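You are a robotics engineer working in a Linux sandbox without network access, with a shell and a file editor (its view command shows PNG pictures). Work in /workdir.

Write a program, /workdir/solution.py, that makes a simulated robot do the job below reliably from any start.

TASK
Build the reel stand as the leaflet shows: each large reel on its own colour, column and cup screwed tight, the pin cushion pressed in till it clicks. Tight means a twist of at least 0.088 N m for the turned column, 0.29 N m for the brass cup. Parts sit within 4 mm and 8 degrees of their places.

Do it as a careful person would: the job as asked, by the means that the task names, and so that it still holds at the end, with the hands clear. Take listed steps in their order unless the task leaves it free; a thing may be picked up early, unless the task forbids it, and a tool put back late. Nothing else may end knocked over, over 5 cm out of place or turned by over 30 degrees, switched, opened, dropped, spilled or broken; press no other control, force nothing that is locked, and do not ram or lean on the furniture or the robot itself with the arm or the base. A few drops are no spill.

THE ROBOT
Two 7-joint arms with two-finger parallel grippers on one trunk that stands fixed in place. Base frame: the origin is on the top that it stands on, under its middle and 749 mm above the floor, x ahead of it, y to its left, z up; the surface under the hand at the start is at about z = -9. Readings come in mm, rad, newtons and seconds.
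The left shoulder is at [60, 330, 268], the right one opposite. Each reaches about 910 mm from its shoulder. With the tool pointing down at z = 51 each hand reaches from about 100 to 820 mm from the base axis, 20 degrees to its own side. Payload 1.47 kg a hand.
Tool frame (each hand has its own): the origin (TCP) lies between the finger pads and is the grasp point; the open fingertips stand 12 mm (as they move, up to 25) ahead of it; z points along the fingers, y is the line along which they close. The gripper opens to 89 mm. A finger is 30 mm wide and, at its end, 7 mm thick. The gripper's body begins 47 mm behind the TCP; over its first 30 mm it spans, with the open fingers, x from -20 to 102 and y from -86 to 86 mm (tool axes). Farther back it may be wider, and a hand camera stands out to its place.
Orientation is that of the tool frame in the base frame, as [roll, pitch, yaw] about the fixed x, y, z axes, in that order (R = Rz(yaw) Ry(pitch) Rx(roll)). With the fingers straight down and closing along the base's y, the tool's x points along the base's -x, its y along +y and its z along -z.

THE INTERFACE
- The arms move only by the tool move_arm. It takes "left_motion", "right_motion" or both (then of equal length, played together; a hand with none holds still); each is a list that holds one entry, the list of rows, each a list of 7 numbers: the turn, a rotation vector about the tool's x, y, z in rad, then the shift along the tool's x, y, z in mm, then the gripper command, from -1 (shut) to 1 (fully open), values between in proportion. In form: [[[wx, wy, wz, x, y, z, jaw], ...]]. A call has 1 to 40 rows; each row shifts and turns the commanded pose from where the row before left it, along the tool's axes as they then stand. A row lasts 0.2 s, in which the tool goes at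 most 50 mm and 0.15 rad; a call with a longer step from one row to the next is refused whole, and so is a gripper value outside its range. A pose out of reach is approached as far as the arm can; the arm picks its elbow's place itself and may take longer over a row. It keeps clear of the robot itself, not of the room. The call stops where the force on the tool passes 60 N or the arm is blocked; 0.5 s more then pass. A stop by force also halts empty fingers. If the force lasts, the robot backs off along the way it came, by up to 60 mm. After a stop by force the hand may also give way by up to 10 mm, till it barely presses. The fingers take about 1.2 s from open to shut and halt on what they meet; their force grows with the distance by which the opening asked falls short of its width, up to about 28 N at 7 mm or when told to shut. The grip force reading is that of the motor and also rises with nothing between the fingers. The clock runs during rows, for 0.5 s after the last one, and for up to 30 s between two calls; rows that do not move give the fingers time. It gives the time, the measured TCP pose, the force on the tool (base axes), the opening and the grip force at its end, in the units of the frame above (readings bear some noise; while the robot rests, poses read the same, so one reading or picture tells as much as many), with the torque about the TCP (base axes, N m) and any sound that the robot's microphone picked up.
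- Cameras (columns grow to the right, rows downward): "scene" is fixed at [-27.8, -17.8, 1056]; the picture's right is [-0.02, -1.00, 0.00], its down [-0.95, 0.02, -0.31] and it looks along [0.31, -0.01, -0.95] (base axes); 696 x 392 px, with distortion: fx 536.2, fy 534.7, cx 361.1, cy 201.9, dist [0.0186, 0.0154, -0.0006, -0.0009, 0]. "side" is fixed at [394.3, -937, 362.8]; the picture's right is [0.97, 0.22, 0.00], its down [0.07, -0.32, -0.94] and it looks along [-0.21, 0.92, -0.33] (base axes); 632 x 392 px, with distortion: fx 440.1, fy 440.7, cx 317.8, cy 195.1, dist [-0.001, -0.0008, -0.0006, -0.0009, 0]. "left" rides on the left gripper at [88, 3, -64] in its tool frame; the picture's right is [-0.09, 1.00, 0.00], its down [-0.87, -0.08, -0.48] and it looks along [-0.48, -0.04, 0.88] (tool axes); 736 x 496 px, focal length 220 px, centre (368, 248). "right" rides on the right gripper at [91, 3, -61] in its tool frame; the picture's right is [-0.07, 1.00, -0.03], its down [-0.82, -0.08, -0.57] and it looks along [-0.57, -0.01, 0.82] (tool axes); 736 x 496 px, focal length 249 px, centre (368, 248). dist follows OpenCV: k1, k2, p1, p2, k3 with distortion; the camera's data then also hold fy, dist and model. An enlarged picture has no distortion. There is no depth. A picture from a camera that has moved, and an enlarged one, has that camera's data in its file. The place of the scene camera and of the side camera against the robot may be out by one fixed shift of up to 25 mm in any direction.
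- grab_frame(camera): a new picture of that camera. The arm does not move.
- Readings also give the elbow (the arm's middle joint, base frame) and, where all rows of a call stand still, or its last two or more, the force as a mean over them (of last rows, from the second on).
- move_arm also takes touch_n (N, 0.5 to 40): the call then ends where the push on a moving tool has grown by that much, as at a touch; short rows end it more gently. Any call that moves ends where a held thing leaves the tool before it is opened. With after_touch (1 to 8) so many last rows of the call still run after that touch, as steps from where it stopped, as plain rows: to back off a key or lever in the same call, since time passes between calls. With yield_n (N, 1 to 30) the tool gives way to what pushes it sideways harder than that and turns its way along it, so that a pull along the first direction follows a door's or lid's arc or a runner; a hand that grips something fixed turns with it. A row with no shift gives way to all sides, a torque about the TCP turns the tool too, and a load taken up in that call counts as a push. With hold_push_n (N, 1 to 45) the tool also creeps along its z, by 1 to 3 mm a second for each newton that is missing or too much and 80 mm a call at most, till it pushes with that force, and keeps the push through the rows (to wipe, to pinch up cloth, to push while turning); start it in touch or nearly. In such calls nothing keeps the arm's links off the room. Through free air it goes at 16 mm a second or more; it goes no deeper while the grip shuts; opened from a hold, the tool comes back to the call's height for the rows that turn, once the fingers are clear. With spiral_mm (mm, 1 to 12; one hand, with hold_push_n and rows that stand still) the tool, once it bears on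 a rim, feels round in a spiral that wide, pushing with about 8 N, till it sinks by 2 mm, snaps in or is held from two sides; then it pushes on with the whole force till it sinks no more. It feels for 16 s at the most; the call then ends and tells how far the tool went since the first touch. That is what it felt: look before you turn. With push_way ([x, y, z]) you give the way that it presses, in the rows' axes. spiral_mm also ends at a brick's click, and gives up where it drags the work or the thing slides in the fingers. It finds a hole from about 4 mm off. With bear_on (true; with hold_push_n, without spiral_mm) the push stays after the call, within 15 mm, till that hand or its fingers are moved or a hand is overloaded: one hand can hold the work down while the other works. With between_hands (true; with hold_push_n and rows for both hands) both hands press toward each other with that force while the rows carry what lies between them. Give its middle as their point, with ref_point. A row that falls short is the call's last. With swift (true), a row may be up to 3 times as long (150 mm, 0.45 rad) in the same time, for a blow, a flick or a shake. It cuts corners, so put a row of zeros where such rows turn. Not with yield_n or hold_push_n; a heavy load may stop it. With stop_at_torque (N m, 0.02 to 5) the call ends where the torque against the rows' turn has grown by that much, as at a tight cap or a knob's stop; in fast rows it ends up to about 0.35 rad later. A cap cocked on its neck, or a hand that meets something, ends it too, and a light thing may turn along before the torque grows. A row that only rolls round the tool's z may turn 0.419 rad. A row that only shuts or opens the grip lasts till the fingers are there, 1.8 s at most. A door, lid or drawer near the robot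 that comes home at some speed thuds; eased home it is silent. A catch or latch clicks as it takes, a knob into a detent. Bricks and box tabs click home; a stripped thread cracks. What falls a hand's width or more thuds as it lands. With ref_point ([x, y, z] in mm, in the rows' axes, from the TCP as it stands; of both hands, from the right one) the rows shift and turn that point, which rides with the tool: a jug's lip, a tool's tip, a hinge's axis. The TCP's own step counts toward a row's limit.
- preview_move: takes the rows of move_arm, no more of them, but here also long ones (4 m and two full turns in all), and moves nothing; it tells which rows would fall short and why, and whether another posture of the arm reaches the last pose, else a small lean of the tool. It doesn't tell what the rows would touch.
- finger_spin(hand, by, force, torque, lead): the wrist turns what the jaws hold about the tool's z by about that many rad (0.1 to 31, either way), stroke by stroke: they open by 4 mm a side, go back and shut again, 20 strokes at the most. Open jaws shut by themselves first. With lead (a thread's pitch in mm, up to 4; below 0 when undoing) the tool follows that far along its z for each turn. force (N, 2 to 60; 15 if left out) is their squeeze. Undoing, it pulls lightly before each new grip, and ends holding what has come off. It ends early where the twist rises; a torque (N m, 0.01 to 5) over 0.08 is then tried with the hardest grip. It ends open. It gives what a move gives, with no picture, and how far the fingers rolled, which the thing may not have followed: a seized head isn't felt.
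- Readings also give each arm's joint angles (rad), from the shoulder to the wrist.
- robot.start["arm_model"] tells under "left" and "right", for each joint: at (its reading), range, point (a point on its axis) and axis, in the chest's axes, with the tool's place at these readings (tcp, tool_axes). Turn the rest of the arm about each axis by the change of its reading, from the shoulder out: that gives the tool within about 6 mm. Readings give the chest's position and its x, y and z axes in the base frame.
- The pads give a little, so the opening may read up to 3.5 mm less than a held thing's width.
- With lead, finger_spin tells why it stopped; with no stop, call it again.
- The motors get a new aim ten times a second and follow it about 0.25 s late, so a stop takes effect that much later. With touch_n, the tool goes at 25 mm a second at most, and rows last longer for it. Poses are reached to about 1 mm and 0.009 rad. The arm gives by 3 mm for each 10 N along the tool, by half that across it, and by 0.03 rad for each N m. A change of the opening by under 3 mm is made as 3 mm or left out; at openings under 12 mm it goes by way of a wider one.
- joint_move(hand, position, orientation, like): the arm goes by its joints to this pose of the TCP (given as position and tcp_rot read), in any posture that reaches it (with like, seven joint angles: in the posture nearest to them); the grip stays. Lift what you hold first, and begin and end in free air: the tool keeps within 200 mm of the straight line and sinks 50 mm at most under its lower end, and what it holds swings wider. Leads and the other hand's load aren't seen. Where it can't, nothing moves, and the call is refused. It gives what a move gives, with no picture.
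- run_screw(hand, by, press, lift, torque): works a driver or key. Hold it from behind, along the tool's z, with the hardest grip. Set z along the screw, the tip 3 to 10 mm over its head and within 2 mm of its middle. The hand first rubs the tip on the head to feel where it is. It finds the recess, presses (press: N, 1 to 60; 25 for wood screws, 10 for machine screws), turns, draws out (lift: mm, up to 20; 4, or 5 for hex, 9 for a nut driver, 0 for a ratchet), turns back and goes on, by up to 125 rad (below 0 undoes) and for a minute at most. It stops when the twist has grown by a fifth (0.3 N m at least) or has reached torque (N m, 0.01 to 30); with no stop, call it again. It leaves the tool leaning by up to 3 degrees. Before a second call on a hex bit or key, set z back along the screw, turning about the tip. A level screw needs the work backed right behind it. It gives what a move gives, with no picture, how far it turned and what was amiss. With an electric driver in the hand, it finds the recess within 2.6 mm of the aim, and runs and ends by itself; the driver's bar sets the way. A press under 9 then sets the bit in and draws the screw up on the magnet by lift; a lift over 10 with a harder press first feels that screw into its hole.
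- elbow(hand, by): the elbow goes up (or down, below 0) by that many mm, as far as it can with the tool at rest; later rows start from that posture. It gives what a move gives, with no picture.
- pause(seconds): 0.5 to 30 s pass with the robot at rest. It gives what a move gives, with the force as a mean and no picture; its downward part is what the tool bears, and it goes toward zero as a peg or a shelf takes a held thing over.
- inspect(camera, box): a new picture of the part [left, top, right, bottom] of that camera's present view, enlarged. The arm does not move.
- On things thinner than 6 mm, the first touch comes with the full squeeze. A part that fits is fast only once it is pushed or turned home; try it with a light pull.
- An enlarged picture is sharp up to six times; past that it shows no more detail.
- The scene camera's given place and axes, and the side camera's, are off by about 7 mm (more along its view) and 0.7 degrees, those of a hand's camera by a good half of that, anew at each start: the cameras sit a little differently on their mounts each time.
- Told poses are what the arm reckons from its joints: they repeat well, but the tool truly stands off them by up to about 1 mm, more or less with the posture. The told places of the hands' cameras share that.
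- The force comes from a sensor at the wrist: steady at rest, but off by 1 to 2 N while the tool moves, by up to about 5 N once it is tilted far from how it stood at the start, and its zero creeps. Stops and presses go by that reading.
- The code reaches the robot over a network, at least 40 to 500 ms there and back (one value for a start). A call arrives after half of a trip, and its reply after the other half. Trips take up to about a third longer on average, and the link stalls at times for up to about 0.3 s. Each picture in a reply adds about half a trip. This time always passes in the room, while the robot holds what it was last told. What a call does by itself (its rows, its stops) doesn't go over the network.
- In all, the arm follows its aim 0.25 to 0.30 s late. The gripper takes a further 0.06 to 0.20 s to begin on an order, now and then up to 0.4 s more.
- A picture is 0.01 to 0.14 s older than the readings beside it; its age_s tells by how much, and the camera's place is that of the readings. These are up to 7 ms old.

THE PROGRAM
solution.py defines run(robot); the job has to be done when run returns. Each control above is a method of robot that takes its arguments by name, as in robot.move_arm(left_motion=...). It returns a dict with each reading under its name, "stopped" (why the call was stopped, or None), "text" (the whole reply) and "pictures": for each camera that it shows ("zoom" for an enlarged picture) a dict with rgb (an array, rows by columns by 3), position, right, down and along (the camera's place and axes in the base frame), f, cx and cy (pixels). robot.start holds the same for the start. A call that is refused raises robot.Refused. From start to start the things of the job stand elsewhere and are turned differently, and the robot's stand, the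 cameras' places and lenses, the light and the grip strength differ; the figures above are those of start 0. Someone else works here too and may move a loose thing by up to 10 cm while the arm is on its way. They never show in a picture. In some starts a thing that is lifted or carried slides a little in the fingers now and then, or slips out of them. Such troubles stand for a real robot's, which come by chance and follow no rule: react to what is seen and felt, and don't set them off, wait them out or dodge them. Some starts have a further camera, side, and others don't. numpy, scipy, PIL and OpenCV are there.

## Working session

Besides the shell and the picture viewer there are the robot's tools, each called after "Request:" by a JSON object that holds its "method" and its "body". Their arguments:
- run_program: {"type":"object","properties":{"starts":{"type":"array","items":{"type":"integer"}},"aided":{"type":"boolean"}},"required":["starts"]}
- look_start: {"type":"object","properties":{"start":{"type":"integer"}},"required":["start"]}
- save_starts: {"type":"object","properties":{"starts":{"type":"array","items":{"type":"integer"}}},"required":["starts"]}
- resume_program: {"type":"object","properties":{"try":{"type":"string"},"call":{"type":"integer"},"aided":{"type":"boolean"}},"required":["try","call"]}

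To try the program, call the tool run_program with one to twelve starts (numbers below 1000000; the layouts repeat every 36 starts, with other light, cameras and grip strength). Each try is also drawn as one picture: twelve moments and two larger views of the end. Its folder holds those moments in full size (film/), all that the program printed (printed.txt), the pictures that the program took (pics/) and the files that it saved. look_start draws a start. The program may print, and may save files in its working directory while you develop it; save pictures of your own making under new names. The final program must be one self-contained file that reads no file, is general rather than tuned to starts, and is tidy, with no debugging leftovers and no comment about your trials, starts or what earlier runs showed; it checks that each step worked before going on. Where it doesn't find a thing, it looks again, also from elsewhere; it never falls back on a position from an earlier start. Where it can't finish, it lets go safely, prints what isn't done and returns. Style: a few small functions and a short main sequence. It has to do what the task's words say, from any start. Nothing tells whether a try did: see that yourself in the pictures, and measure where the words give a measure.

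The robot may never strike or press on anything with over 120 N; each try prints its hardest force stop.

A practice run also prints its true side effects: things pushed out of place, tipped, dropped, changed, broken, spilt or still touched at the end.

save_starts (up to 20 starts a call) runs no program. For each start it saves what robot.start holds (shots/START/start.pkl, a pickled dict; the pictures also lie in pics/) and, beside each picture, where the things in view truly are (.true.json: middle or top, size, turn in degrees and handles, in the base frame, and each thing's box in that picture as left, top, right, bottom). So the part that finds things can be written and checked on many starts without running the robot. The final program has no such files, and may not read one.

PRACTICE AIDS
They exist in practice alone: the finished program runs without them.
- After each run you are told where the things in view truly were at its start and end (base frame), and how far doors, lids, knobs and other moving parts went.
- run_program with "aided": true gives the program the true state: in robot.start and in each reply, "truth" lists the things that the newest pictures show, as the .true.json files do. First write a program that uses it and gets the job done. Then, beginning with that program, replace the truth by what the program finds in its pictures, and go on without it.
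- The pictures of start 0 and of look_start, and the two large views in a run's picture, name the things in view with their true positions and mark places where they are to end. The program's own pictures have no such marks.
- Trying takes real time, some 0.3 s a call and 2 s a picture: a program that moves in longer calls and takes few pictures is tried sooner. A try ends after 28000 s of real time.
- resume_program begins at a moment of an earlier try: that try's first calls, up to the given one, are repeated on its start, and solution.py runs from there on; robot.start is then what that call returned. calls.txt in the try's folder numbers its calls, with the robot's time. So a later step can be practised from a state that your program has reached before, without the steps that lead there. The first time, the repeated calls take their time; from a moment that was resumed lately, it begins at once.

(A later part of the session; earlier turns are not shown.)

```bash
cd /workdir; cat src/f_find.py
```

```text
# ---------------------------------------------------------------- finding things

SIZES = np.arange(0.9, 1.11, 0.02)


def overlook(bench):
    """Pictures of the whole table, from other places each time."""
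    views, (ahead, aside, _) = [], circle(5, 30)[bench.surveys % 5] * (bench.surveys > 0)
    bench.surveys += 1
    for arm in bench.arms:
        arm.grip(89)
        for x, y, tilt, aim in ((330, 345, 0, 160), (400, 345, 0.35, 460), (400, 110, 0.35, 460), (310, 110, 0, 160)):
            travel(bench, arm, pointing((x - abs(ahead), arm.side * (y - abs(aside)), 400), pi, tilt))
            views.append(arm.look(BASE, shift(aim, arm.side * y * 1.2), 115))
    return views


def find_stand(bench, views, scales):
    """Finds the stand by its top deck and what stands on that; its x axis is to point at the red spot."""
    chart, deck = Chart(views, (60, -500), (640, 500), 3 if bench.deck is bench.base else 2), bench.deck
    level = shift(z=-5) if deck.pose is None else shift(z=bench.table) @ turn(z=bearing(deck.pose[:, 0]))
    rests = [level @ turn(z=yaw - pi / 5) for yaw in around(24, 2 * pi / 5)]
    _, pose, scale = search_sizes(chart, bench.crown, rests, scales)
    if deck is bench.base:
        hues = [hue(views, apply(pose, (circle(12, 12) + spot) * scale * bench.scale)) for spot in SPOTS]
        pose = pose @ turn(z=around(5)[np.argmax(np.array(hues)[:, 0])])
    bench.set_stand(bench.base, pose)
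    return scale


def find_leaflet(bench, views):
    chart = Chart(views, (380, -620), (800, 620), 3)
    rests = [shift(z=bench.table) @ turn(z=yaw) for yaw in np.arange(-0.32, 0.33, 0.02)]
    _, pose, scale = search_sizes(chart, LEAFLET, rests, SIZES, abs(chart.cells[..., 1]) < 380)
    bench.leaflet.pose = pose * [scale, scale, scale, 1]


def circle_base(bench, arm):
    """Views of the base from several sides, each with the base's pose as seen from the camera."""
    sightings, shape = [], BASE.moved(scale=bench.scale)
    for spin, distance, tilt in ((0, 400, 0), (-1.1, 280, 0), (-2.2, 140, 0), (-1.3, 170, 0.4), (0, 170, -0.3),
                                 (1.3, 170, 0.4), (2.2, 140, 0)):
        pose = bench.base.pose
        tool = pointing(place(pose), arm.outward(place(pose)) + pi + spin, tilt) @ shift(z=-distance - 5)
        if effort(bench, arm, tool, 89) == np.inf:
            continue
        with suppress(OutOfReach):
            travel(bench, arm, tool)
            view = arm.look(shape, pose, 15)
            pose = sweep(view, shape, pose, pose, (15, 15, 0, 0, 0, 0.06))
            pose, quality = fit(view, shape, pose, pose, (9, 9, 9, 0.03, 0.03, 0.1), 8)
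            if quality < 0.7:
                raise Failed("the base is not where it was seen")
            sightings.append((view, inv(view.pose) @ pose))
            bench.base.pose = shift(*place(pose)[:2], bench.table) @ turn(z=bearing(pose[:, 0]))
    return sightings


def calibrate(bench):
    """Finds how the cameras sit on the hands, along with the base's place and size and how the arms disagree."""
    def misses(x):
        spots, mounts = apply(base(x), SPOTS * x[4]), x[8:].reshape(2, 6)
        rays = [unit(apply(inv(view.told @ nudge(mount)), spots + arm.side * x[5:8]))
                - unit(apply(seen, SPOTS * bench.scale))
                for arm, mount, own in zip(bench.arms, mounts, sightings) for view, seen in own]
        return np.r_[400 * np.ravel(rays), 2 * x[5:8], np.ravel(mounts / np.repeat([4, 0.007], 3))]

    def base(x):
        return bench.base.pose @ shift(*x[:3]) @ turn(z=x[3])

    sightings = [circle_base(bench, arm) for arm in bench.arms]
    best = least_squares(misses, np.r_[np.zeros(4), bench.scale, np.zeros(15)], loss="soft_l1", f_scale=0.5)
    if min(map(len, sightings)) < 3 or np.percentile(abs(best.fun), 85) > 1.5:
        raise Failed("the views of the base do not agree")
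    bench.base.pose, bench.scale = base(best.x), best.x[4]
    for arm, mount in zip(bench.arms, best.x[8:].reshape(2, 6)):
        arm.mount[:] = nudge(mount)


def resting(thing, tilt):
    """Poses of a thing that rests on a level at this tilt, with its middle over the origin."""
    pose = turn(y=tilt) @ shift(z=-thing.height / 2)
    points = apply(pose, thing.shape.rims())
    span = 2 * pi if 0 < tilt < pi else {"tier": pi / 2, "block": pi}.get(thing.name, 0)
    yaws = around(int(span * points[:, 0].max() / 3.5) + 1, span)
    return [shift(z=-points[:, 2].min()) @ turn(z=yaw) @ pose for yaw in yaws]


def settle(views, thing, pose):
    """Fits the height, tilt and spin of a thing that lies propped up on another."""
    for reach, view in product((8, 5, 3), facing(views, thing.middle_at(pose))):
        pose, _ = fit(view, thing.shape, pose, pose, (3, 3, 3, 0.05, 0.05, 0.05), reach)
        pose = sweep(view, thing.shape, pose, pose, (0, 0, 0, 0, 0, pi / 4))
    return pose


def guesses(bench, chart, thing, thorough):
    """Where the chart suggests that things of this kind lie; if thorough, in any way and on any flat top."""
    posts, poses = bench.posts(), []
    decks = [(DECKS[deck.name] * bench.scale, chart.covered(deck.shape.posts(deck.pose)))
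             for deck in bench.things() if deck.name in DECKS and thorough]
    for tilt, (height, area) in product(thing.tilts if thorough else thing.tilts[:1], [(0, True), *decks]):
        free = area & ~chart.covered(posts[posts[:, 2] > bench.table + height + 1])
        rests = [shift(z=bench.table + height) @ rest for rest in resting(thing, tilt)]
        if 0 < tilt < 0.6:
            poses += [settle(chart.views, thing, pose) for _, pose in search(chart, thing.looks, rests, free)]
        else:
            poses += [pose for _, pose in search(chart, thing.looks, rests, free, 3 if height else 12)]
    return poses


def rate(bench, views, thing, guess):
    """How well the pictures show a thing near a guessed pose, and the pose as fitted."""
    middle, qualities = thing.middle_at(guess), []
    for view in facing(views, middle):
        view.screens = bench.screens(middle, thing)
        if not qualities:
            guess = sweep(view, thing.looks, guess, shift(*middle), (3, 3, 0, 0, 0, 0.06))
        pose, quality = fit(view, thing.looks, guess, shift(*middle), (2, 2, 0, 0, 0, 0.05))
        if quality:
            guess = guess if qualities else pose
            qualities.append(quality)
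    return np.mean(sorted(qualities)[-2:] or [0]) - 0.2 * bench.missed(middle), guess


def rate_unexpected(bench, views, thing, guess):
    """Marks a sighting down for an odd way or place to lie, and for what was already there at first."""
    quality, pose = rate(bench, views, thing, guess)
    tilted = abs(pose[2, 2] - np.cos(thing.tilts[0])) > 0.2
    raised = thing.middle_at(pose)[2] > bench.table + thing.height / 2 + 10
    if quality > 0.5:
        quality -= 0.6 * max(0, rate(bench, bench.first_views, thing, pose)[0] - quality / 2)
    return quality - 0.1 - 0.08 * tilted - 0.08 * raised, pose


def find_kind(bench, views, chart, group, likely, thorough):
    """Gives the things of one kind the best of the places that were expected or that the chart suggests."""
    kind = group[0]
    rated = [rate(bench, views, kind, guess) for guess in likely]
    rated += [rate_unexpected(bench, views, kind, guess) for guess in guesses(bench, chart, kind, thorough)]
    for thing in group:
        quality, pose = max(rated, key=lambda one: one[0], default=(0, None))
        if quality > 0.4:
            thing.pose = pose
            rated = [one for one in rated if norm(kind.middle_at(one[1]) - thing.middle) > 15]


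def find_parts(bench, views):
    """Looks for every loose thing; the striking kinds and the next part claim their places first."""
    chart, sought = Chart(views, (-60, -680), (680, 680), 1.5, bench.first_views), bench.loose[0]
    things = [bench.block, *bench.loose]
    expected = [(one.name, one.pose) for one in things if one.pose is not None and not bench.missed(one.middle)]
    if sought.lay is not None:
        expected.append((sought.name, bench.seat(sought)))
    for thing in things:
        thing.pose = None
    for name in dict.fromkeys(("tier", "block", sought.name, "cup", "cushion", "large reel", "small reel", "pin")):
        group, likely = [thing for thing in things if thing.name == name], [p for n, p in expected if n == name]
        if name == "pin" and bench.block.pose is not None:
            likely += [bench.block.pose @ shift(*slot * bench.scale) for slot in SLOTS]
        if group:
            find_kind(bench, views, chart, group, likely, name == sought.name and bench.first_views)


def share_out(bench, views):
    """Settles which large reel goes on which spot by colour; of like parts, the easiest goes first."""
    for name in ("large reel", "pin", "small reel"):
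        group = [part for part in bench.loose if part.name == name]
        found = [replace(part) for part in group if part.pose is not None]
        found.sort(key=lambda one: (bench.missed(one.middle), one.pose[2, 2] < 0.9,
                                    norm(one.middle - place(bench.seat(group[0])))))
        pairs = zip(group, found)
        if found and name == "large reel":
            ring = circle(12, 10 * bench.scale)
            spots = [hue(views, apply(bench.seat(part), ring)) for part in group]
            reels = [hue(views, one.middle + ring + [0, 0, one.height / 2]) for one in found]
            pairs = [(group[i], found[j]) for i, j in zip(*linear_sum_assignment(cdist(spots, reels) ** 2))]
        for part in group:
            part.pose = None
        for part, one in pairs:
            part.pose = one.pose


def survey(bench):
    """Takes stock of the table; the first time, it also sizes the base and sets the cameras right."""
    views = overlook(bench)
    if not bench.sized:
        bench.base.pose, bench.scale = None, 1.0
        bench.scale = find_stand(bench, views, SIZES[::2])
        find_leaflet(bench, views)
        calibrate(bench)
        bench.resize()
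    find_stand(bench, views, [1.0])
    quality, pose = rate(bench, views, bench.deck, bench.deck.pose)
    bench.set_stand(bench.deck, pose)
    if quality < 0.5:
        raise Failed("the stand is not to be seen")
    find_leaflet(bench, views)
    find_parts(bench, views)
    share_out(bench, views)
    bench.first_views = bench.first_views or views


def locate(bench, arm, thing):
    """A close look at a thing that should be about where it was last seen. Gives its pose."""
    view, pivot = arm.look(thing.shape, thing.pose, 18), shift(*thing.middle)
    view.screens = bench.screens(thing.middle, thing)
    shape, spin = (bench.crown.moved(-thing.seat), 0.5) if thing is bench.deck else (thing.looks, 0.1)
    pose = sweep(view, shape, thing.pose, pivot, (10, 10, 0, 0, 0, spin))
    pose, quality = fit(view, thing.looks, pose, pivot, (2, 2, 0, 0, 0, 0.05))
    if quality < 0.55:
        raise Failed(f"the {thing.name} is not where it was seen")
    return pose
```

```bash
cd /workdir; cat src/g_handle.py src/h_job.py
```

```text
# ---------------------------------------------------------------- handling

LEANS = (0, -0.15, 0.15, -0.3, 0.3, -0.45, -0.6, 0.6, -0.8)
FOOT_LEANS = (-pi / 2, pi / 2, pi)


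def grasp(part, lean, past=10):
    """The tool's pose on a part, and the part's width there.

    `lean` is the angle from straight above the upright part; leaning fingertips have their middle
    so far `past` its axis. From a right angle on, they keep to the foot and leave the top to the other hand.
    """
    if abs(lean) < 1:
        tool = shift(z=part.waist) @ turn(y=pi + lean) @ shift(past * np.clip(lean / 0.3, -1, 1), 0, -TIP)
        return tool, part.width(part.waist, part.height)
    edge = part.waist - 4
    width = part.width(edge - 30, edge)
    if lean == pi:
        return shift(z=edge - TIP), width
    return shift(z=edge - 15) @ turn(y=pi + lean) @ shift(z=min(9, width / 2 - 0.8) - TIP), width


def placings(bench, arm, part, hold, width):
    """The ways to bring a held part to its seat, as (effort, arm, the tool's pose)."""
    tools = [bench.seat(part) @ turn(z=spin) @ inv(hold) for spin in around(4 if part.name == "tier" else 20)]
    return [(effort(bench, arm, tool, width + PLAY, part), arm, tool) for tool in tools]


def onward_effort(bench, arm, part, lean, past):
    """What it takes to get a part from this grasp to its seat, if need be by setting it down between."""
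    tool, width = grasp(part, lean, past)
    if lean in FOOT_LEANS:
        return 60 if lean == pi / 2 else 20
    return 12 * abs(lean) + 5 - past / 2 + min(25, *(cost for cost, *_ in placings(bench, arm, part, inv(tool), width)))


def side_grasps(bench, arm, part):
    """The ways to take a part by its sides, as (effort, arm, the tool's pose, width, lean)."""
    level = 0 if part.pose[2, 2] > 0.99 else bearing(part.pose[2])  # a spin with both fingers at one height
    for lean, past in (*product(LEANS + FOOT_LEANS, [10]), *product((-0.3, -0.45, -0.6), (0, -8))):
        tool, width = grasp(part, lean, past)
        tools = [part.pose @ turn(z=level + spin) @ tool for spin in around(24)]
        costs = [effort(bench, arm, tool, width + PLAY, part) + 40 * abs(tool[2, 1]) for tool in tools]
        if min(costs) < np.inf:
            onward = onward_effort(bench, arm, part, lean, past)
            yield from ((cost + onward, arm, tool, width, lean) for cost, tool in zip(costs, tools))


def odd_grasps(bench, arm, part):
    """Further ways to take a part, by an end or by both, which only serve to get it out of a tight spot."""
    points = apply(part.pose, surface(part.shape.bodies[0][1]).reshape(-1, 3))
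    deep = min(7, part.middle[2] - points[:, 2].min() - 1)
    spins = around(4) if abs(part.pose[2, 2]) < 0.2 else around(2) + pi / 2
    for spin, aside, tilt, roll in product(spins, np.linspace(-0.45, 0.45, 7), (0, -0.3, 0.3, -0.6), (0, -0.25, 0.25)):
        tips = pointing(part.middle, bearing(part.pose[:, 2]) + spin) @ shift(aside * part.height, 0, deep)
        tool = shift(z=10 * abs(tilt)) @ tips @ turn(roll, tilt) @ shift(z=-TIP)
        x, y, z = apply(inv(tool), points).T
        width, inner = (2 * y[(abs(x) < 15 - rim) & (z < TIP - rim / 3)].max(initial=0) for rim in (-2, 4))
        if width - 0.3 < inner and 0 < width < 70:
            cost = effort(bench, arm, tool, width + PLAY, part)
            yield cost + 20 * abs(aside) + 10 * norm([tilt, roll]), arm, tool, width, None


def take(arm, goal, width):
    """Feels its way to a pose with open fingers, and shuts them on something of this width."""
    arm.grip(width + PLAY)
    for step in (5, 2):
        arm.move(goal, step, touch_n=5)
        if norm(place(goal) - place(arm.pose)) > 3:
            raise Failed("the fingers were held up on their way")
    arm.grip(0)
    if abs(arm.read("opening") - width) > 2 + 0.08 * width:
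        arm.grip(width + PLAY)
        raise Failed("the fingers did not get hold")


def release(arm):
    if arm.load:
        arm.load.pose = arm.pose @ arm.hold
    arm.load = None
    arm.grip(arm.read("opening") + PLAY)


def hover_to_take(bench, part):
    """Brings a hand over a part. Gives the arm, the tool's pose, the width and the lean of the grasp."""
    def options(kind):
        return [option for arm in bench.arms for option in kind(bench, arm, part)]

    try:
        return hover(bench, options(side_grasps), f"the {part.name}")
    except OutOfReach:
        return hover(bench, options(odd_grasps), f"the {part.name}")


def pick_up(bench, part):
    """Lifts a part. Gives the arm that has it and the lean of its grasp."""
    bench.misses.append(part.middle)
    arm, tool, width, lean = hover_to_take(bench, part)
    tool = inv(part.pose) @ tool
    part.pose = part.lay = locate(bench, arm, part)
    take(arm, part.pose @ tool, width)
    bench.misses.pop()
    hold = inv(arm.pose) @ part.pose
    arm.load, arm.hold, part.pose = part, shift(y=-part.middle_at(hold)[1]) @ hold, None
    arm.move(HOVER @ arm.pose, 12)
    return arm, lean


def hand_over(bench, giver, lean):
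    """Passes a part that is held by its foot to the other hand, which takes it by the top."""
    part, taker, tilt = giver.load, bench.other(giver), abs(lean) / 2
    travel(bench, giver, pointing((320, 0, 170 + 80 * tilt), giver.side * pi / 2, tilt) @ turn(z=pi))
    tool, width = grasp(part, 0)
    goal = min((giver.pose @ giver.hold @ turn(z=spin) @ tool for spin in around(360)), key=lambda goal: goal[2, 0])
    glide(bench, taker, shift(y=taker.side * 80) @ goal @ shift(z=-70))
    taker.move(goal @ shift(z=-70))
    take(taker, goal, width)
    release(giver)
    taker.load, taker.hold, part.pose = part, inv(tool), None
    giver.move(giver.pose @ shift(z=-50))
    giver.move(shift(y=giver.side * 100) @ giver.pose)
    return taker


def set_down(bench, arm):
    """Puts the held part on a free spot within easy reach: upright if it is held by the top, else as it lay."""
    part, gap = arm.load, arm.read("opening") + PLAY
    rest = np.eye(4) if arm.hold[2, 2] < -0.65 else part.lay
    points = apply(rest, part.shape.rims())
    tool = shift(*-points.mean(0)[:2], -points[:, 2].min()) @ rest @ inv(arm.hold)
    spots = box((180, 440), (-300, 300), (bench.table, bench.table), 12)[::2]
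    room = np.minimum(bench.clearance(spots) - np.ptp(points, axis=0)[:2].max() / 2, 45)
    handy = np.min([each.distance(spots) for each in bench.arms], 0)
    costs = -room - 0.2 * handy.clip(0, 300) + 0.02 * norm(spots - place(arm.pose), axis=1)
    goals = [(costs[index], shift(*spots[index]) @ turn(z=spin) @ tool)
             for index in np.argsort(costs)[:100:10] for spin in around(8) if room[index] > 0]
    _, goal = hover(bench, [(cost + effort(bench, arm, goal, gap), arm, goal) for cost, goal in goals], "a free spot")
    arm.move(shift(z=-8) @ goal, 2, touch_n=3)
    release(arm)
    part.pose = goal @ arm.hold
    arm.move(HOVER @ arm.pose, 12)


def make_room(bench, part):
    """Moves away the loose part that crowds this one most."""
    others = [other for other in bench.loose if other is not part and other.pose is not None]
    for other in sorted(others, key=lambda other: norm(other.middle - part.middle))[:1]:
        if norm(other.middle - part.middle) < 50 + part.height / 2 and other.name != "pin":
            set_down(bench, pick_up(bench, other)[0])


def clear_round_stand(bench):
    """Moves away the loose parts that the stand would hem in by the time they are needed."""
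    for index, part in enumerate(bench.loose):
        if index and part.pose is not None and norm(part.middle - place(bench.base.pose)) < 200:
            later = copy(bench)
            later.built = bench.built + [replace(each, pose=bench.seat(each)) for each in bench.loose[:index]]
            later.loose = bench.loose[index:]
            if not any(cost < 18 for arm in bench.arms for cost, *_ in side_grasps(later, arm, part)):
                set_down(bench, pick_up(bench, part)[0])


def fetch(bench, part):
    """Gets a part into a hand that can bring it to its seat."""
    if bench.missed(part.middle):
        make_room(bench, part)
    for _ in range(3):
        arm, lean = pick_up(bench, part)
        if lean in (-pi / 2, pi):
            arm = hand_over(bench, arm, lean)
        if lean is not None and min(cost for cost, *_ in placings(bench, arm, part, arm.hold, arm.read("opening"))) < 25:
            return arm
        set_down(bench, arm)
    raise Failed(f"no hand can bring the {part.name} to its place")


def look_at_stand(bench, arm, part):
    host = bench.host(part)
    bench.set_stand(host, locate(bench, arm, host))


def check_hold(bench, arm):
    """Looks how the part sits between the fingers, and allows for it if it has slid."""
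    part, expected = arm.load, arm.pose @ arm.hold
    view, pivot = arm.look(part.shape, expected, 12, past_load=False), arm.pose @ shift(z=12)
    view.screens = bench.screens(place(expected), part)
    pose = sweep(view, part.shape, expected, pivot, (5, 0, 6, 0, 0.15, 0))
    pose, quality = fit(view, part.shape, pose, pivot, (1, 0.3, 1, 0, 0.03, 0))
    if quality > 0.8:
        arm.hold = inv(arm.pose) @ pose


def insert(bench, arm):
    """Lowers the held part onto its seat. If it stays high, the hand looks again and feels round for the hole."""
    def goal():
        return bench.seat(part) @ spin @ inv(arm.hold)

    def short():
        return arm.pose[2, 3] - goal()[2, 3] > part.proud + 3

    part = arm.load
    _, tool = hover(bench, placings(bench, arm, part, arm.hold, arm.read("opening")), f"the {part.name}'s place")
    spin = inv(bench.seat(part)) @ tool @ arm.hold
    for force, rows, feel in ((8, 12, {}), (15, 3, {"spiral_mm": 4})):
        look_at_stand(bench, arm, part)
        for above, step in ((part.depth + 12, 4), (part.depth + 5, 4), (-6, 1.5)):
            if arm.move(shift(z=above) @ goal(), step, touch_n=5):
                break
        if short():
            arm.press(force, rows, **feel)
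        if short():
            check_hold(bench, arm)
        if not short():
            release(arm)
        arm.move(HOVER @ arm.pose, 12)
        if not arm.load:
            return
    raise Failed(f"the {part.name} does not go home")


def check_seated(bench, arm, part):
    look_at_stand(bench, arm, part)
    seat, slack = bench.seat(part), 2 if "reel" in part.name else 1
    view = arm.look(part.shape, seat, 18)
    view.screens = bench.screens(place(seat), part)
    pose = sweep(view, part.shape, seat, seat, (slack, slack, 8, 0, 0, pi / 4))
    pose, quality = fit(view, part.shape, pose, seat, (0.3, 0.3, 2, 0, 0, 0.05))
    if quality < 0.5 or not bench.in_place(part, pose, 5):
        raise Failed(f"the {part.name} is not seen in its place")


# ---------------------------------------------------------------- fastening

TWISTS = {"column": (0.088, 0.2), "cup": (0.29, 0.44)}  # N m: what counts as tight, and what is aimed at


def reach_over(bench, part, tool, gap):
    """Brings the handier arm straight over a part on the stand. Gives it and its pose down on the part."""
    options = [(arm, pointing(place(bench.seat(part) @ tool), arm.outward(place(bench.base.pose)) + pi))
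               for arm in bench.arms]
    arm, goal = hover(bench, [(effort(bench, arm, goal, gap, part) + norm(place(arm.pose - goal)) / 100, arm, goal)
                              for arm, goal in options], f"the {part.name}")
    look_at_stand(bench, arm, part)
    return arm, shift(*place(bench.seat(part) @ tool) - place(goal)) @ goal


def stroke(arm, zero, aim):
    """Turns the gripped part on till the wrist or the thread is at its end. Gives the most twist that it bore.

    The push keeps the base from turning along.
    """
    twists = [0.05]  # so that it begins slowly
    while arm.roll_left() > 0.2 and max(twists) < aim and not max(twists[-6:]) < max(twists) > aim / 2:
        force, spin = (8, 0.02) if max(twists[-2:]) > 0.04 else (4, 0.15)
        arm.press(force, 2, spin)
        twists.append(arm.read("ft_torque")[2] - zero)
    return max(twists)


def screw(bench, part, tight, aim):
    tool, width = grasp(part, 0)
    arm, goal = reach_over(bench, part, shift(z=part.proud) @ tool, width + PLAY)
    arm.grip(width + PLAY)
    for _ in range(8):
        back = arm.roll_left() - 5.5
        arm.play([[0, 0, back / 16, 0, 0, 0]] * 16 + [[0] * 6] * 5)
        zero = arm.read("ft_torque")[2]
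        take(arm, pointing(place(goal), bearing(-arm.pose[:, 0])), width)
        twist = stroke(arm, zero, aim)
        goal = arm.pose
        arm.grip(width + PLAY)
        if twist > tight + 0.04:
            arm.move(HOVER @ arm.pose, 12)
            return arm
    raise Failed(f"the {part.name} does not get tight")


def nip_up(bench):
    """Work on the tier can ease the column's thread; a twist on the cup's rim draws it tight again."""
    cup = next(thing for thing in bench.built if thing.name == "cup")
    screw(bench, replace(cup, waist=0.7 * cup.height, proud=0), *TWISTS["column"])


def press_home(bench, part, told):
    """Presses on the part with shut fingers, harder each time, till it has clicked."""
    def clicked():
        return any("snap" in text or "click" in text for text in bench.link.told[told:])

    arm, goal = reach_over(bench, part, shift(z=part.height + TIP), 0)
    arm.grip(0)
    for force in (25, 45, 45):
        arm.move(shift(z=-4) @ goal, 3, touch_n=4)
        arm.press(force, 12)
        arm.move(HOVER @ goal, 12)
        if clicked():
            return arm
    raise Failed(f"the {part.name} does not click")


# ---------------------------------------------------------------- the job

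def clear_hands(bench):
    """Frees both hands, puts down what they hold, and takes them out of the way."""
    for arm in bench.arms:
        if arm.load is None or arm.read("opening") < 2:
            arm.load = None
            release(arm)
    for arm in sorted(bench.arms, key=lambda arm: (bool(arm.load), arm.side * arm.pose[1, 3])):
        if arm.pose[2, 3] < 400:
            arm.move(HOVER @ arm.pose if arm.pose[2, 2] < -0.8 else arm.pose @ shift(z=-70), 12)
        if arm.load:
            set_down(bench, arm)
        park(bench, arm)


def add_part(bench, part):
    """Puts the next part on the stand; after a mishap it takes stock and tries again."""
    told, bench.misses, bench.tried = len(bench.link.told), [], []
    for attempt in range(7):
        try:
            if attempt or part.pose is None:
                clear_hands(bench)
                survey(bench)
            if part.pose is None:
                raise Failed(f"the {part.name} is not to be seen")
            if not bench.in_place(part, part.pose, 8):
                if part.name == "column" and attempt < 3:
                    clear_round_stand(bench)
                if part.host == "cup":
                    nip_up(bench)
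                arm = fetch(bench, part)
                insert(bench, arm)
            else:
                bench.misses.append(part.middle)
                arm, _ = reach_over(bench, part, shift(z=130), 0)
            if part.name in TWISTS:
                arm = screw(bench, part, *TWISTS[part.name])
            elif part.proud:
                arm = press_home(bench, part, told)
            return check_seated(bench, arm, part)
        except Failed as mishap:
            print(f"{part.name}: {mishap}")
    raise Failed(f"the {part.name} could not be fitted")


def review(bench):
    """Looks at the small reels once more; any that has come off is to be fitted anew."""
    for part in [part for part in bench.built if part.name == "small reel"]:
        try:
            check_seated(bench, reach_over(bench, part, shift(z=100), 0)[0], part)
        except Failed:
            bench.built.remove(part)
            bench.loose.append(replace(part, pose=None))


def build(bench):
    while bench.loose:
        add_part(bench, bench.loose[0])
        bench.tick_off()


def run(robot):
    bench = Bench(robot)
    try:
        for arm in bench.arms:
            arm.move(shift(min(0, 420 - arm.pose[0, 3]), 0, max(0, 300 - arm.pose[2, 3])) @ arm.pose)
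        build(bench)
        review(bench)
        build(bench)
        print("The reel stand is built.")
    except Failed as reason:
        print(f"Stopped, as {reason}. Not done: {', '.join(part.name for part in bench.loose)}.")
    try:
        clear_hands(bench)
    except Failed as reason:
        print(f"The hands could not be cleared: {reason}.")
```

```bash
cd /workdir; cat dev/hooks.py; cat dev/drops.py; cat tools/tf; ls runs | tail -30
```

```text
# ---- development hooks
import pickle, time, traceback, os
np.set_printoptions(precision=1, suppress=True, linewidth=200)
cv2.setNumThreads(1)
_log = open('log.txt', 'w', buffering=1); _S = dict(n=0, v=0, q=0, bench=None, view=None)
def LOG(*a): print(_S['n'], *a, file=_log)
def six(T): return np.r_[place(T), np.degrees(rotvec(T))]
def plain(items): return [((s.bodies, s.edges, s.discs), p) for s, p in items]
def vd(v): return dict(v.__dict__, image=np.float16(v.image), hand=plain(v.hand), screens=plain(v.screens), mount=v.mount.copy(), fields={})
_call = Link.__call__
def call(self, control, **k):
    _S['n'] += 1
    r = _call(self, control, **k)
    if 'heard' in r['text']: LOG('   ', [l for l in r['text'].split('\n') if 'heard' in l])
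    if 'short' in r['text']: LOG('   ', [l[:150] for l in r['text'].split('\n') if 'short' in l or 'reach' in l])
    if r['stopped'] or 'hold_push_n' in k:
        h = k.get('hand') or ('left' if 'left_motion' in k else 'right')
        LOG('     ', h[0], 'p', r[h + '_position'], 'j7', r[h + '_joint angles'][6], 'F', r[h + '_force'], 'Tz', r[h + '_ft_torque'][2], 'o', r[h + '_opening'], 'g', r[h + '_finger_force'],
            ('SPIRAL ' + ' '.join(l.split(':')[-1] for l in r['text'].split('\n') if 'since the first' in l)) if 'spiral_mm' in k else '', (r['stopped'] or '').replace('the force on the tool changed by as much as was asked', 'touch').split('):')[-1].split(';')[0][:40])
    return r
Link.__call__ = call
def TRUE(point, cam='scene'):
    b = _S['bench']
    if 'truth' not in b.link.robot.start: return ''
    _S['n'] += 1
    T = b.link.robot.grab_frame(camera=cam)['truth']
    t = min(T, key=lambda t: norm(t['centre'] - point))
    return f"TRUE {t['name'][:12]} d {t['centre'] - point} tilt {t['tilt']}"
def wrapf(name, after=None, before=None):
    f = globals()[name]
    def g(*a, **k):
        pre = before(*a) if before else None
        try: r = f(*a, **k)
        except Failed as e:
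            LOG('FAILED in', name, e, _S['goal'] if name == 'glide' else 'q %.2f' % _S['q'])
            if name in ('locate', 'check_hold', 'check_seated'): keep(name + '_bad')
            raise
        if after: after(r, pre, *a)
        return r
    globals()[name] = g
def keep(tag):
    v, shape, guess, pose = _S['view']
    pickle.dump(dict(view=vd(v), shape=plain([(shape, 0)])[0][0], guess=_S.get('guess'), pose=pose, q=_S['q']), open(f"v{_S['n']:04d}_{tag}.pkl", 'wb'))
def a_fit(r, pre, view, shape, guess, *a): _S['q'] = r[1]; _S['view'] = view, shape, guess, r[0]
wrapf('fit', a_fit)
wrapf('sweep', lambda r, pre, v, s, g, *a: _S.update(guess=g))
def a_over(r, pre, b): _S['views'] = r; _S['bench'] = b
wrapf('overlook', a_over)
wrapf('calibrate', lambda r, pre, b: LOG('calibrated', 's %.1f' % (180 * b.scale), six(b.base.pose), 'mount', *[six(arm.mount) for arm in b.arms], 'res', np.percentile(10 * abs(_S['ls'].fun[:-15]), [90, 100]), 'views', (len(_S['ls'].fun) - 15) / 15))
def a_survey(r, pre, b):
    LOG('survey base', six(b.base.pose)[[0, 1, 5]], '; '.join(f'{t.name[:5]} ' + ('None' if t.pose is None else str(t.middle.round().astype(int)) + ('' if t.pose[2, 2] > .99 else 'T%d' % np.degrees(np.arccos(t.pose[2, 2].clip(-1, 1))))) for t in [b.block] + b.loose), 'cpu %.0f' % time.process_time())
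    pickle.dump(dict(views=[vd(v) for v in _S['views']], base=b.base.pose, scale=b.scale, leaflet=b.leaflet.pose, built=len(b.built), before=pre, misses=b.misses, found=[t.pose for t in [b.block] + b.loose]), open(f'sv{b.surveys}.pkl', 'wb'))
wrapf('survey', a_survey, lambda b: [t.pose for t in [b.block] + b.loose])
def a_locate(r, pre, b, arm, t):
    LOG('   locate', t.name, arm.name[0], 'q %.2f' % _S['q'], 'at', place(r), 'moved', apply(r, [0, 0, t.height / 2])[:2] - t.middle[:2], '%.1f' % six(r @ inv(t.pose))[5]); keep('locate')
wrapf('locate', a_locate)
def a_hold(r, pre, b, arm):
    seen = inv(arm.pose) @ _S['view'][3]
    LOG('   HOLD', arm.load.name, 'q %.2f' % _S['q'], 'foot', place(seen) - place(pre), 'tilt', six(seen @ inv(pre))[3:], TRUE(apply(arm.pose @ arm.hold, [0, 0, arm.load.height / 2]), arm.name)); keep('hold')
wrapf('check_hold', a_hold, lambda b, arm: arm.hold.copy())
def a_hover(r, pre, b, options, what):
    o = sorted(options, key=lambda o: o[0]); k = [x[2] is r[1] for x in o].index(True)
    LOG('  hover', what, r[0].name, place(r[1]), 'tilt %.2f' % np.arccos(-r[1][2, 2].clip(-1, 1)), 'rank', k, 'cost %.1f' % o[k][0], 'of', sum(x[0] < np.inf for x in o), r[3:])
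wrapf('hover', a_hover)
wrapf('take', lambda r, pre, arm, goal, w: LOG('   took', arm.read('opening'), 'of %.1f' % w, 'off', place(inv(goal) @ arm.pose)))
wrapf('insert', lambda r, pre, b, arm: LOG('   inserted', place(pre.pose) - place(b.seat(pre))), lambda b, arm: arm.load)
def a_seated(r, pre, b, arm, p):
    LOG('   seated', p.name, 'q %.2f' % _S['q'], six(inv(b.seat(p)) @ _S['view'][3])[[0, 1, 2, 5]], TRUE(apply(b.seat(p), [0, 0, p.height / 2]), arm.name)); keep('seated')
wrapf('check_seated', a_seated)
wrapf('stroke', lambda r, pre, *a: LOG('   stroke twist', r))
wrapf('add_part', None, lambda b, p: LOG('PART', p.name, 't', b.link.readings['time'], 'cpu %.0f' % time.process_time()))
for _n in ('set_down', 'make_room', 'hand_over', 'clear_hands', 'press_home', 'screw'): wrapf(_n, lambda r, pre, *a, n=_n: LOG('  done', n))
wrapf('look_at_stand', None, lambda b, arm, p: arm.load and LOG('   hold', p.name, TRUE(p.middle_at(arm.pose @ arm.hold), arm.name), 'x', arm.pose[:3, 0]))
wrapf('linear_sum_assignment', lambda r, pre, c: LOG('   hues', (10 * c[r] ** .5), 'next', 10 * np.sort(c, 1)[:, 1:2].ravel() ** .5))
wrapf('glide', None, lambda b, a, g: _S.update(goal=f'{a.name} {place(g)} {g[:3, 2]}')); wrapf('least_squares', lambda r, *a: _S.update(ls=r))

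import fcntl
_fp = find_parts
def find_parts(*a):
    try: f = open('/tmp/lock%d' % (os.getpid() % 2), 'a'); fcntl.flock(f, fcntl.LOCK_EX)
    except OSError: f = None
    return _fp(*a)
def a_yaws(r, pre, b, p):
    if 'truth' in b.link.robot.start and p.name in ('column', 'tier', 'cup', 'cushion'):
        _S['n'] += 1
        LOG('   YAWS', [(t['name'][:5], t['centre'], t['yaw']) for t in b.link.robot.grab_frame(camera=min(b.arms, key=lambda a: a.pose[2, 3]).name)['truth'] if 'tier' in t['name'] or 'base' in t['name'] or 'column' in t['name']])
wrapf('add_part', a_yaws)

# ---- practice only: let go of some parts on the way, to exercise the recovery
_swing = Arm.swing; _dropped = set()
def swing(self, joints):
    b = _S['bench']
    if self.load and self.load.name not in _dropped:
        rng = _S.setdefault('rng', np.random.default_rng(int(abs(b.base.pose[0, 3]) * 1000)))
        if rng.random() < {'column': .06, 'tier': .15, 'cup': .2, 'cushion': .4, 'large reel': .06, 'pin': .2, 'small reel': .15}[self.load.name]:
            _dropped.add(self.load.name); now = self.read('joint angles')
            _swing(self, now + rng.uniform(.05, .7) * (joints - now)); LOG('DROP', self.load.name, place(self.pose))
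            self.grip(self.read('opening') + 12); self.grip(0); raise Failed('dropped for practice')
    _swing(self, joints)
Arm.swing = swing
export OMP_NUM_THREADS=1 OPENBLAS_NUM_THREADS=1; cd /workdir; printf '%s\n' "$@" | xargs -P2 -n1 python3 tools/tfind.py | sort
035_start184
035_start199
035_start200
035_start213
035_start227
035_start244
035_start247
035_start248
037_start248
038_start184
038_start213
038_start248
039_start213
040_start213
040_start248
040_start250
040_start252
040_start253
040_start254
040_start255
040_start257
041_start248
042_start249
042_start258
042_start259
042_start260
042_start261
042_start262
042_start264
042_start265
```

```bash
cd /workdir; cat tools/tfind.py; echo; grep -h "locate pin" runs/0[34]*/log.txt | awk '{print $6}' | sort | uniq -c | tr '\n' ' '; echo; echo SEATED; grep -h "seated pin" runs/0[34]*/log.txt | tr -d '[]' | awk '{print $5, $8}' | sort -k2 -n | awk '{printf "%s/%s ", $1,$2}'; echo; grep -H "FAILED in check_seated" runs/0[34]*/log.txt | cut -c1-140
```

```text
exec(open('/workdir/tools/off.py').read())
import glob
_fk,_rate,_ru=find_kind,rate,rate_unexpected
inner=[0]
def rate(b,V,t,g):
    r=_rate(b,V,t,g)
    if not inner[0]: R.append((*r,'e'))
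    return r
def rate_unexpected(b,V,t,g):
    inner[0]=1; r=_ru(b,V,t,g); inner[0]=0; R.append((*r,'u')); return r
def find_kind(b,V,ch,group,likely,th):
    name=group[0].name
    if os.environ.get('ONLY') and name not in ('tier','block',b.loose[0].name): return
    R.clear(); _fk(b,V,ch,group,likely,th)
    o=[];seen=[]
    for q,p,k in sorted(R,key=lambda r:-r[0]):
        m=apply(p,[0,0,group[0].height/2])
        if any(norm(m-x)<15 for x in seen): continue
        seen.append(m)
        o.append('%.0f'%(100*q)+('' if not th else k+'(%d,%d,%d)'%tuple(m))+('T%d'%np.degrees(np.arccos(p[2,2].clip(-1,1))) if p[2,2]<.999 and th else ''))
        if len(o)>len(group): break
    out.append(name[:5]+' '+' '.join(o[:-1])+' > '+o[-1])
for f in sys.argv[1:]:
    D=pickle.load(open(f,'rb')); V=[mkview(d) for d in D['views']]; b=mkbench(D); out=[]; R=[]; t0=time.time()
    f1=min(glob.glob(os.path.dirname(f)+'/sv*.pkl'),key=lambda s:int(s.split('sv')[-1][:-4])); D1=pickle.load(open(f1,'rb'))
    b.first_views=[] if f1==f else [mkview(d) for d in D1['views']]
    for _ in range(D.get('built',1)-1): b.built.append(b.loose.pop(0))
    b.set_stand(b.base,b.base.pose); b.misses=D.get('misses',[])
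    for t,p in zip([b.block]+b.loose,D.get('before',[])): t.pose=p
    if f1!=f: b.loose[0].lay=D1['found'][D['built']]
    if b.leaflet.pose is None: find_leaflet(b,V)
    find_parts(b,V); print(f[5:8],f.split('start')[1][:-4],'%.0fs'%(time.time()-t0),' | '.join(out),flush=True)

      1 0.70       1 0.76       1 0.79       1 0.81       1 0.84       6 0.94      67 0.95       2 0.96       4 0.97 
SEATED
0.69/-4.2 0.95/-2.5 0.94/-2.4 0.95/-2.4 0.95/-2.3 0.95/-2.3 0.95/-2.3 0.95/-2.2 0.92/-2. 0.95/-2. 0.92/-1.9 0.94/-1.9 0.95/-1.9 0.91/-1.8 0.93/-1.8 0.93/-1.8 0.94/-1.8 0.95/-1.8 0.90/-1.7 0.95/-1.7 0.90/-1.6 0.93/-1.5 0.95/-1.5 0.87/-1.4 0.88/-1.4 0.95/-1.4 0.95/-1.3 0.95/-1.3 0.95/-1.3 0.95/-1.3 0.94/-1.2 0.94/-1.2 0.95/-1.2 0.91/-1.1 0.94/-1.1 0.95/-1. 0.81/-0.9 0.95/-0.9 0.95/-0.9 0.95/-0.5 0.94/-0.4 0.95/-0.4 0.94/-0.3 0.95/-0.3 0.96/-0.3 0.96/-0. 0.96/0.3 0.95/0.4 0.94/0.6 0.95/0.6 0.96/0.6 0.95/0.7 0.96/0.8 0.96/0.8 0.94/0.9 0.95/0.9 0.95/1. 0.94/1.1 0.94/1.2 0.95/1.2 0.96/1.2 0.96/1.2 0.96/1.3 0.96/1.3 0.96/1.4 0.96/1.4 0.96/1.4 0.94/1.6 0.96/3.2 
runs/035_start199/log.txt:779 FAILED in check_seated the pin is not seen in its place q 0.78
runs/042_start258/log.txt:476 FAILED in check_seated the base is not where it was seen q 0.47
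runs/042_start260/log.txt:795 FAILED in check_seated the pin is not seen in its place q 0.23
```

```bash
cd /workdir; grep -H -A3 "locate pin.* q 0.[78]" runs/0[34]*/log.txt | cut -c1-170; grep -H "FAILED in locate the pin" runs/0[34]*/log.txt | cut -c1-140; grep -B8 -A3 "779 FAILED in check_seated" runs/035_start199/log.txt | cut -c1-200
```

```text
runs/040_start250/log.txt:1006    locate pin l q 0.76 at [322.8 194.1  97.2] moved [-4.1 -9.7] -0.1
runs/040_start250/log.txt-1008       l p [324.9, 198.7, 180.7] j7 -1.546 F [0.7, -0.3, 1.5] Tz -0.01 o 17.6 g 0.6   touch
runs/040_start250/log.txt-1008 FAILED in take the fingers were held up on their way q 0.76
runs/040_start250/log.txt-1014   done clear_hands
--
runs/040_start257/log.txt:923    locate pin l q 0.84 at [397.6 -16.7   0.5] moved [1.5 1.3] 3.3
runs/040_start257/log.txt-927    took 6.8 of 6.8 off [-0.3  0.   0.3]
runs/040_start257/log.txt-932   hover a free spot left [439.7  41.3  22.4] tilt 0.01 rank 0 cost -102.0 of 75 ()
runs/040_start257/log.txt-933       l p [440.5, 41.3, 22.4] j7 0.127 F [0.3, -0.3, 1.8] Tz -0.01 o 6.8 g 27.7   touch
--
runs/040_start257/log.txt:939    locate pin l q 0.79 at [459.   26.5   0.5] moved [3.2 0.5] -1.1
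runs/040_start257/log.txt-943    took 6.8 of 6.8 off [ 0.1 -0.4 -0.1]
runs/040_start257/log.txt-953    took 6.8 of 6.8 off [0.4 0.1 0.2]
runs/040_start257/log.txt-956   done hand_over
--
runs/042_start258/log.txt:778    locate pin l q 0.70 at [277.1 380.8  -1.7] moved [-10.2  -7.6] 3.9
runs/042_start258/log.txt-782    took 6.7 of 7.0 off [ 0.3 -0.8  0.2]
runs/042_start258/log.txt-789   hover the pin's place left [288.2 -13.2 135.3] tilt 0.01 rank 0 cost 1.8 of 9 ()
runs/042_start258/log.txt-790    hold pin TRUE brass pin d [-4.3 -9.8 14.8] tilt 1 x [-0.4 -0.9  0. ]
--
runs/042_start265/log.txt:749    locate pin l q 0.81 at [340.9 103.3 101.9] moved [5.1 0.7] 3.7
runs/042_start265/log.txt-753    took 6.5 of 6.6 off [ 0.4 -0.2  0. ]
runs/042_start265/log.txt-758   hover the pin's place left [281.6 133.9 136.1] tilt 0.00 rank 0 cost 2.0 of 6 ()
runs/042_start265/log.txt-759    hold pin TRUE brass pin d [ -1.9   7.2 -11.8] tilt 0 x [ 0.2 -1.  -0. ]
runs/035_start247/log.txt:697 FAILED in locate the pin is not where it was seen q 0.29
runs/035_start247/log.txt:741 FAILED in locate the pin is not where it was seen q 0.18
runs/035_start247/log.txt:845 FAILED in locate the pin is not where it was seen q 0.33
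runs/035_start247/log.txt:947 FAILED in locate the pin is not where it was seen q 0.34
runs/035_start247/log.txt:988 FAILED in locate the pin is not where it was seen q 0.35
runs/035_start247/log.txt:1064 FAILED in locate the pin is not where it was seen q 0.36
runs/040_start250/log.txt:869 FAILED in locate the pin is not where it was seen q 0.34
runs/040_start250/log.txt:915 FAILED in locate the pin is not where it was seen q 0.18
runs/040_start250/log.txt:960 FAILED in locate the pin is not where it was seen q 0.30
runs/040_start252/log.txt:1014 FAILED in locate the pin is not where it was seen q 0.31
runs/040_start252/log.txt:1059 FAILED in locate the pin is not where it was seen q 0.30
runs/040_start252/log.txt:1236 FAILED in locate the pin is not where it was seen q 0.20
runs/040_start252/log.txt:1283 FAILED in locate the pin is not where it was seen q 0.29
runs/040_start252/log.txt:1328 FAILED in locate the pin is not where it was seen q 0.31
runs/040_start252/log.txt:1374 FAILED in locate the pin is not where it was seen q 0.30
runs/042_start260/log.txt:752 FAILED in locate the pin is not where it was seen q 0.35
runs/042_start260/log.txt:839 FAILED in locate the pin is not where it was seen q 0.20
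runs/042_start261/log.txt:677 FAILED in locate the pin is not where it was seen q 0.17
runs/042_start261/log.txt:923 FAILED in locate the pin is not where it was seen q 0.25
runs/042_start261/log.txt:989 FAILED in locate the pin is not where it was seen q 0.29
runs/042_start261/log.txt:1031 FAILED in locate the pin is not where it was seen q 0.19
runs/042_start261/log.txt:1072 FAILED in locate the pin is not where it was seen q 0.20
runs/042_start261/log.txt:1114 FAILED in locate the pin is not where it was seen q 0.17
runs/042_start261/log.txt:1155 FAILED in locate the pin is not where it was seen q 0.26
766       l p [234.4, -13.0, 155.1] j7 0.002 F [-0.1, -1.2, 2.4] Tz -0.06 o 7.2 g 27.7   touch
767       l p [234.3, -13.1, 154.8] j7 0.002 F [-0.9, 0.4, 9.6] Tz -0.05 o 7.2 g 27.7  
769    HOLD pin q 0.91 foot [ 0.5 -0.2 -1. ] tilt [ 0.  -3.7  0. ] TRUE brass pin d [-0.7  1.5  1.5] tilt 2
771    hold pin TRUE brass pin d [-0.4  0.9  0.8] tilt 2 x [ 0.3 -0.6 -0.7]
772    locate tier l q 0.84 at [215.7  41.7  92.9] moved [-0.1  0.1] -0.1
775       l p [232.4, -9.2, 143.6] j7 0.005 F [-0.3, -2.7, 2.0] Tz -0.08 o 7.2 g 28.4   touch
777    inserted [ 0.7 -0.5 -0.5]
778    locate tier l q 0.87 at [215.6  41.9  92.9] moved [-0.   0.1] 0.1
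779 FAILED in check_seated the pin is not seen in its place q 0.78
787   done clear_hands
817 survey base [216.1  41.1  17.1] block [192 394   9]; pin [231  -3 119]; small [216 256  14]; small [476  -9  14]; small [327 377  14]; small [ 475 -237   14]; cushi [ 442 -316   14] cpu 175
820   hover the pin right [229.8  -3.2 226. ] tilt 0.00 rank 0 cost 3.2 of 2 ()
```

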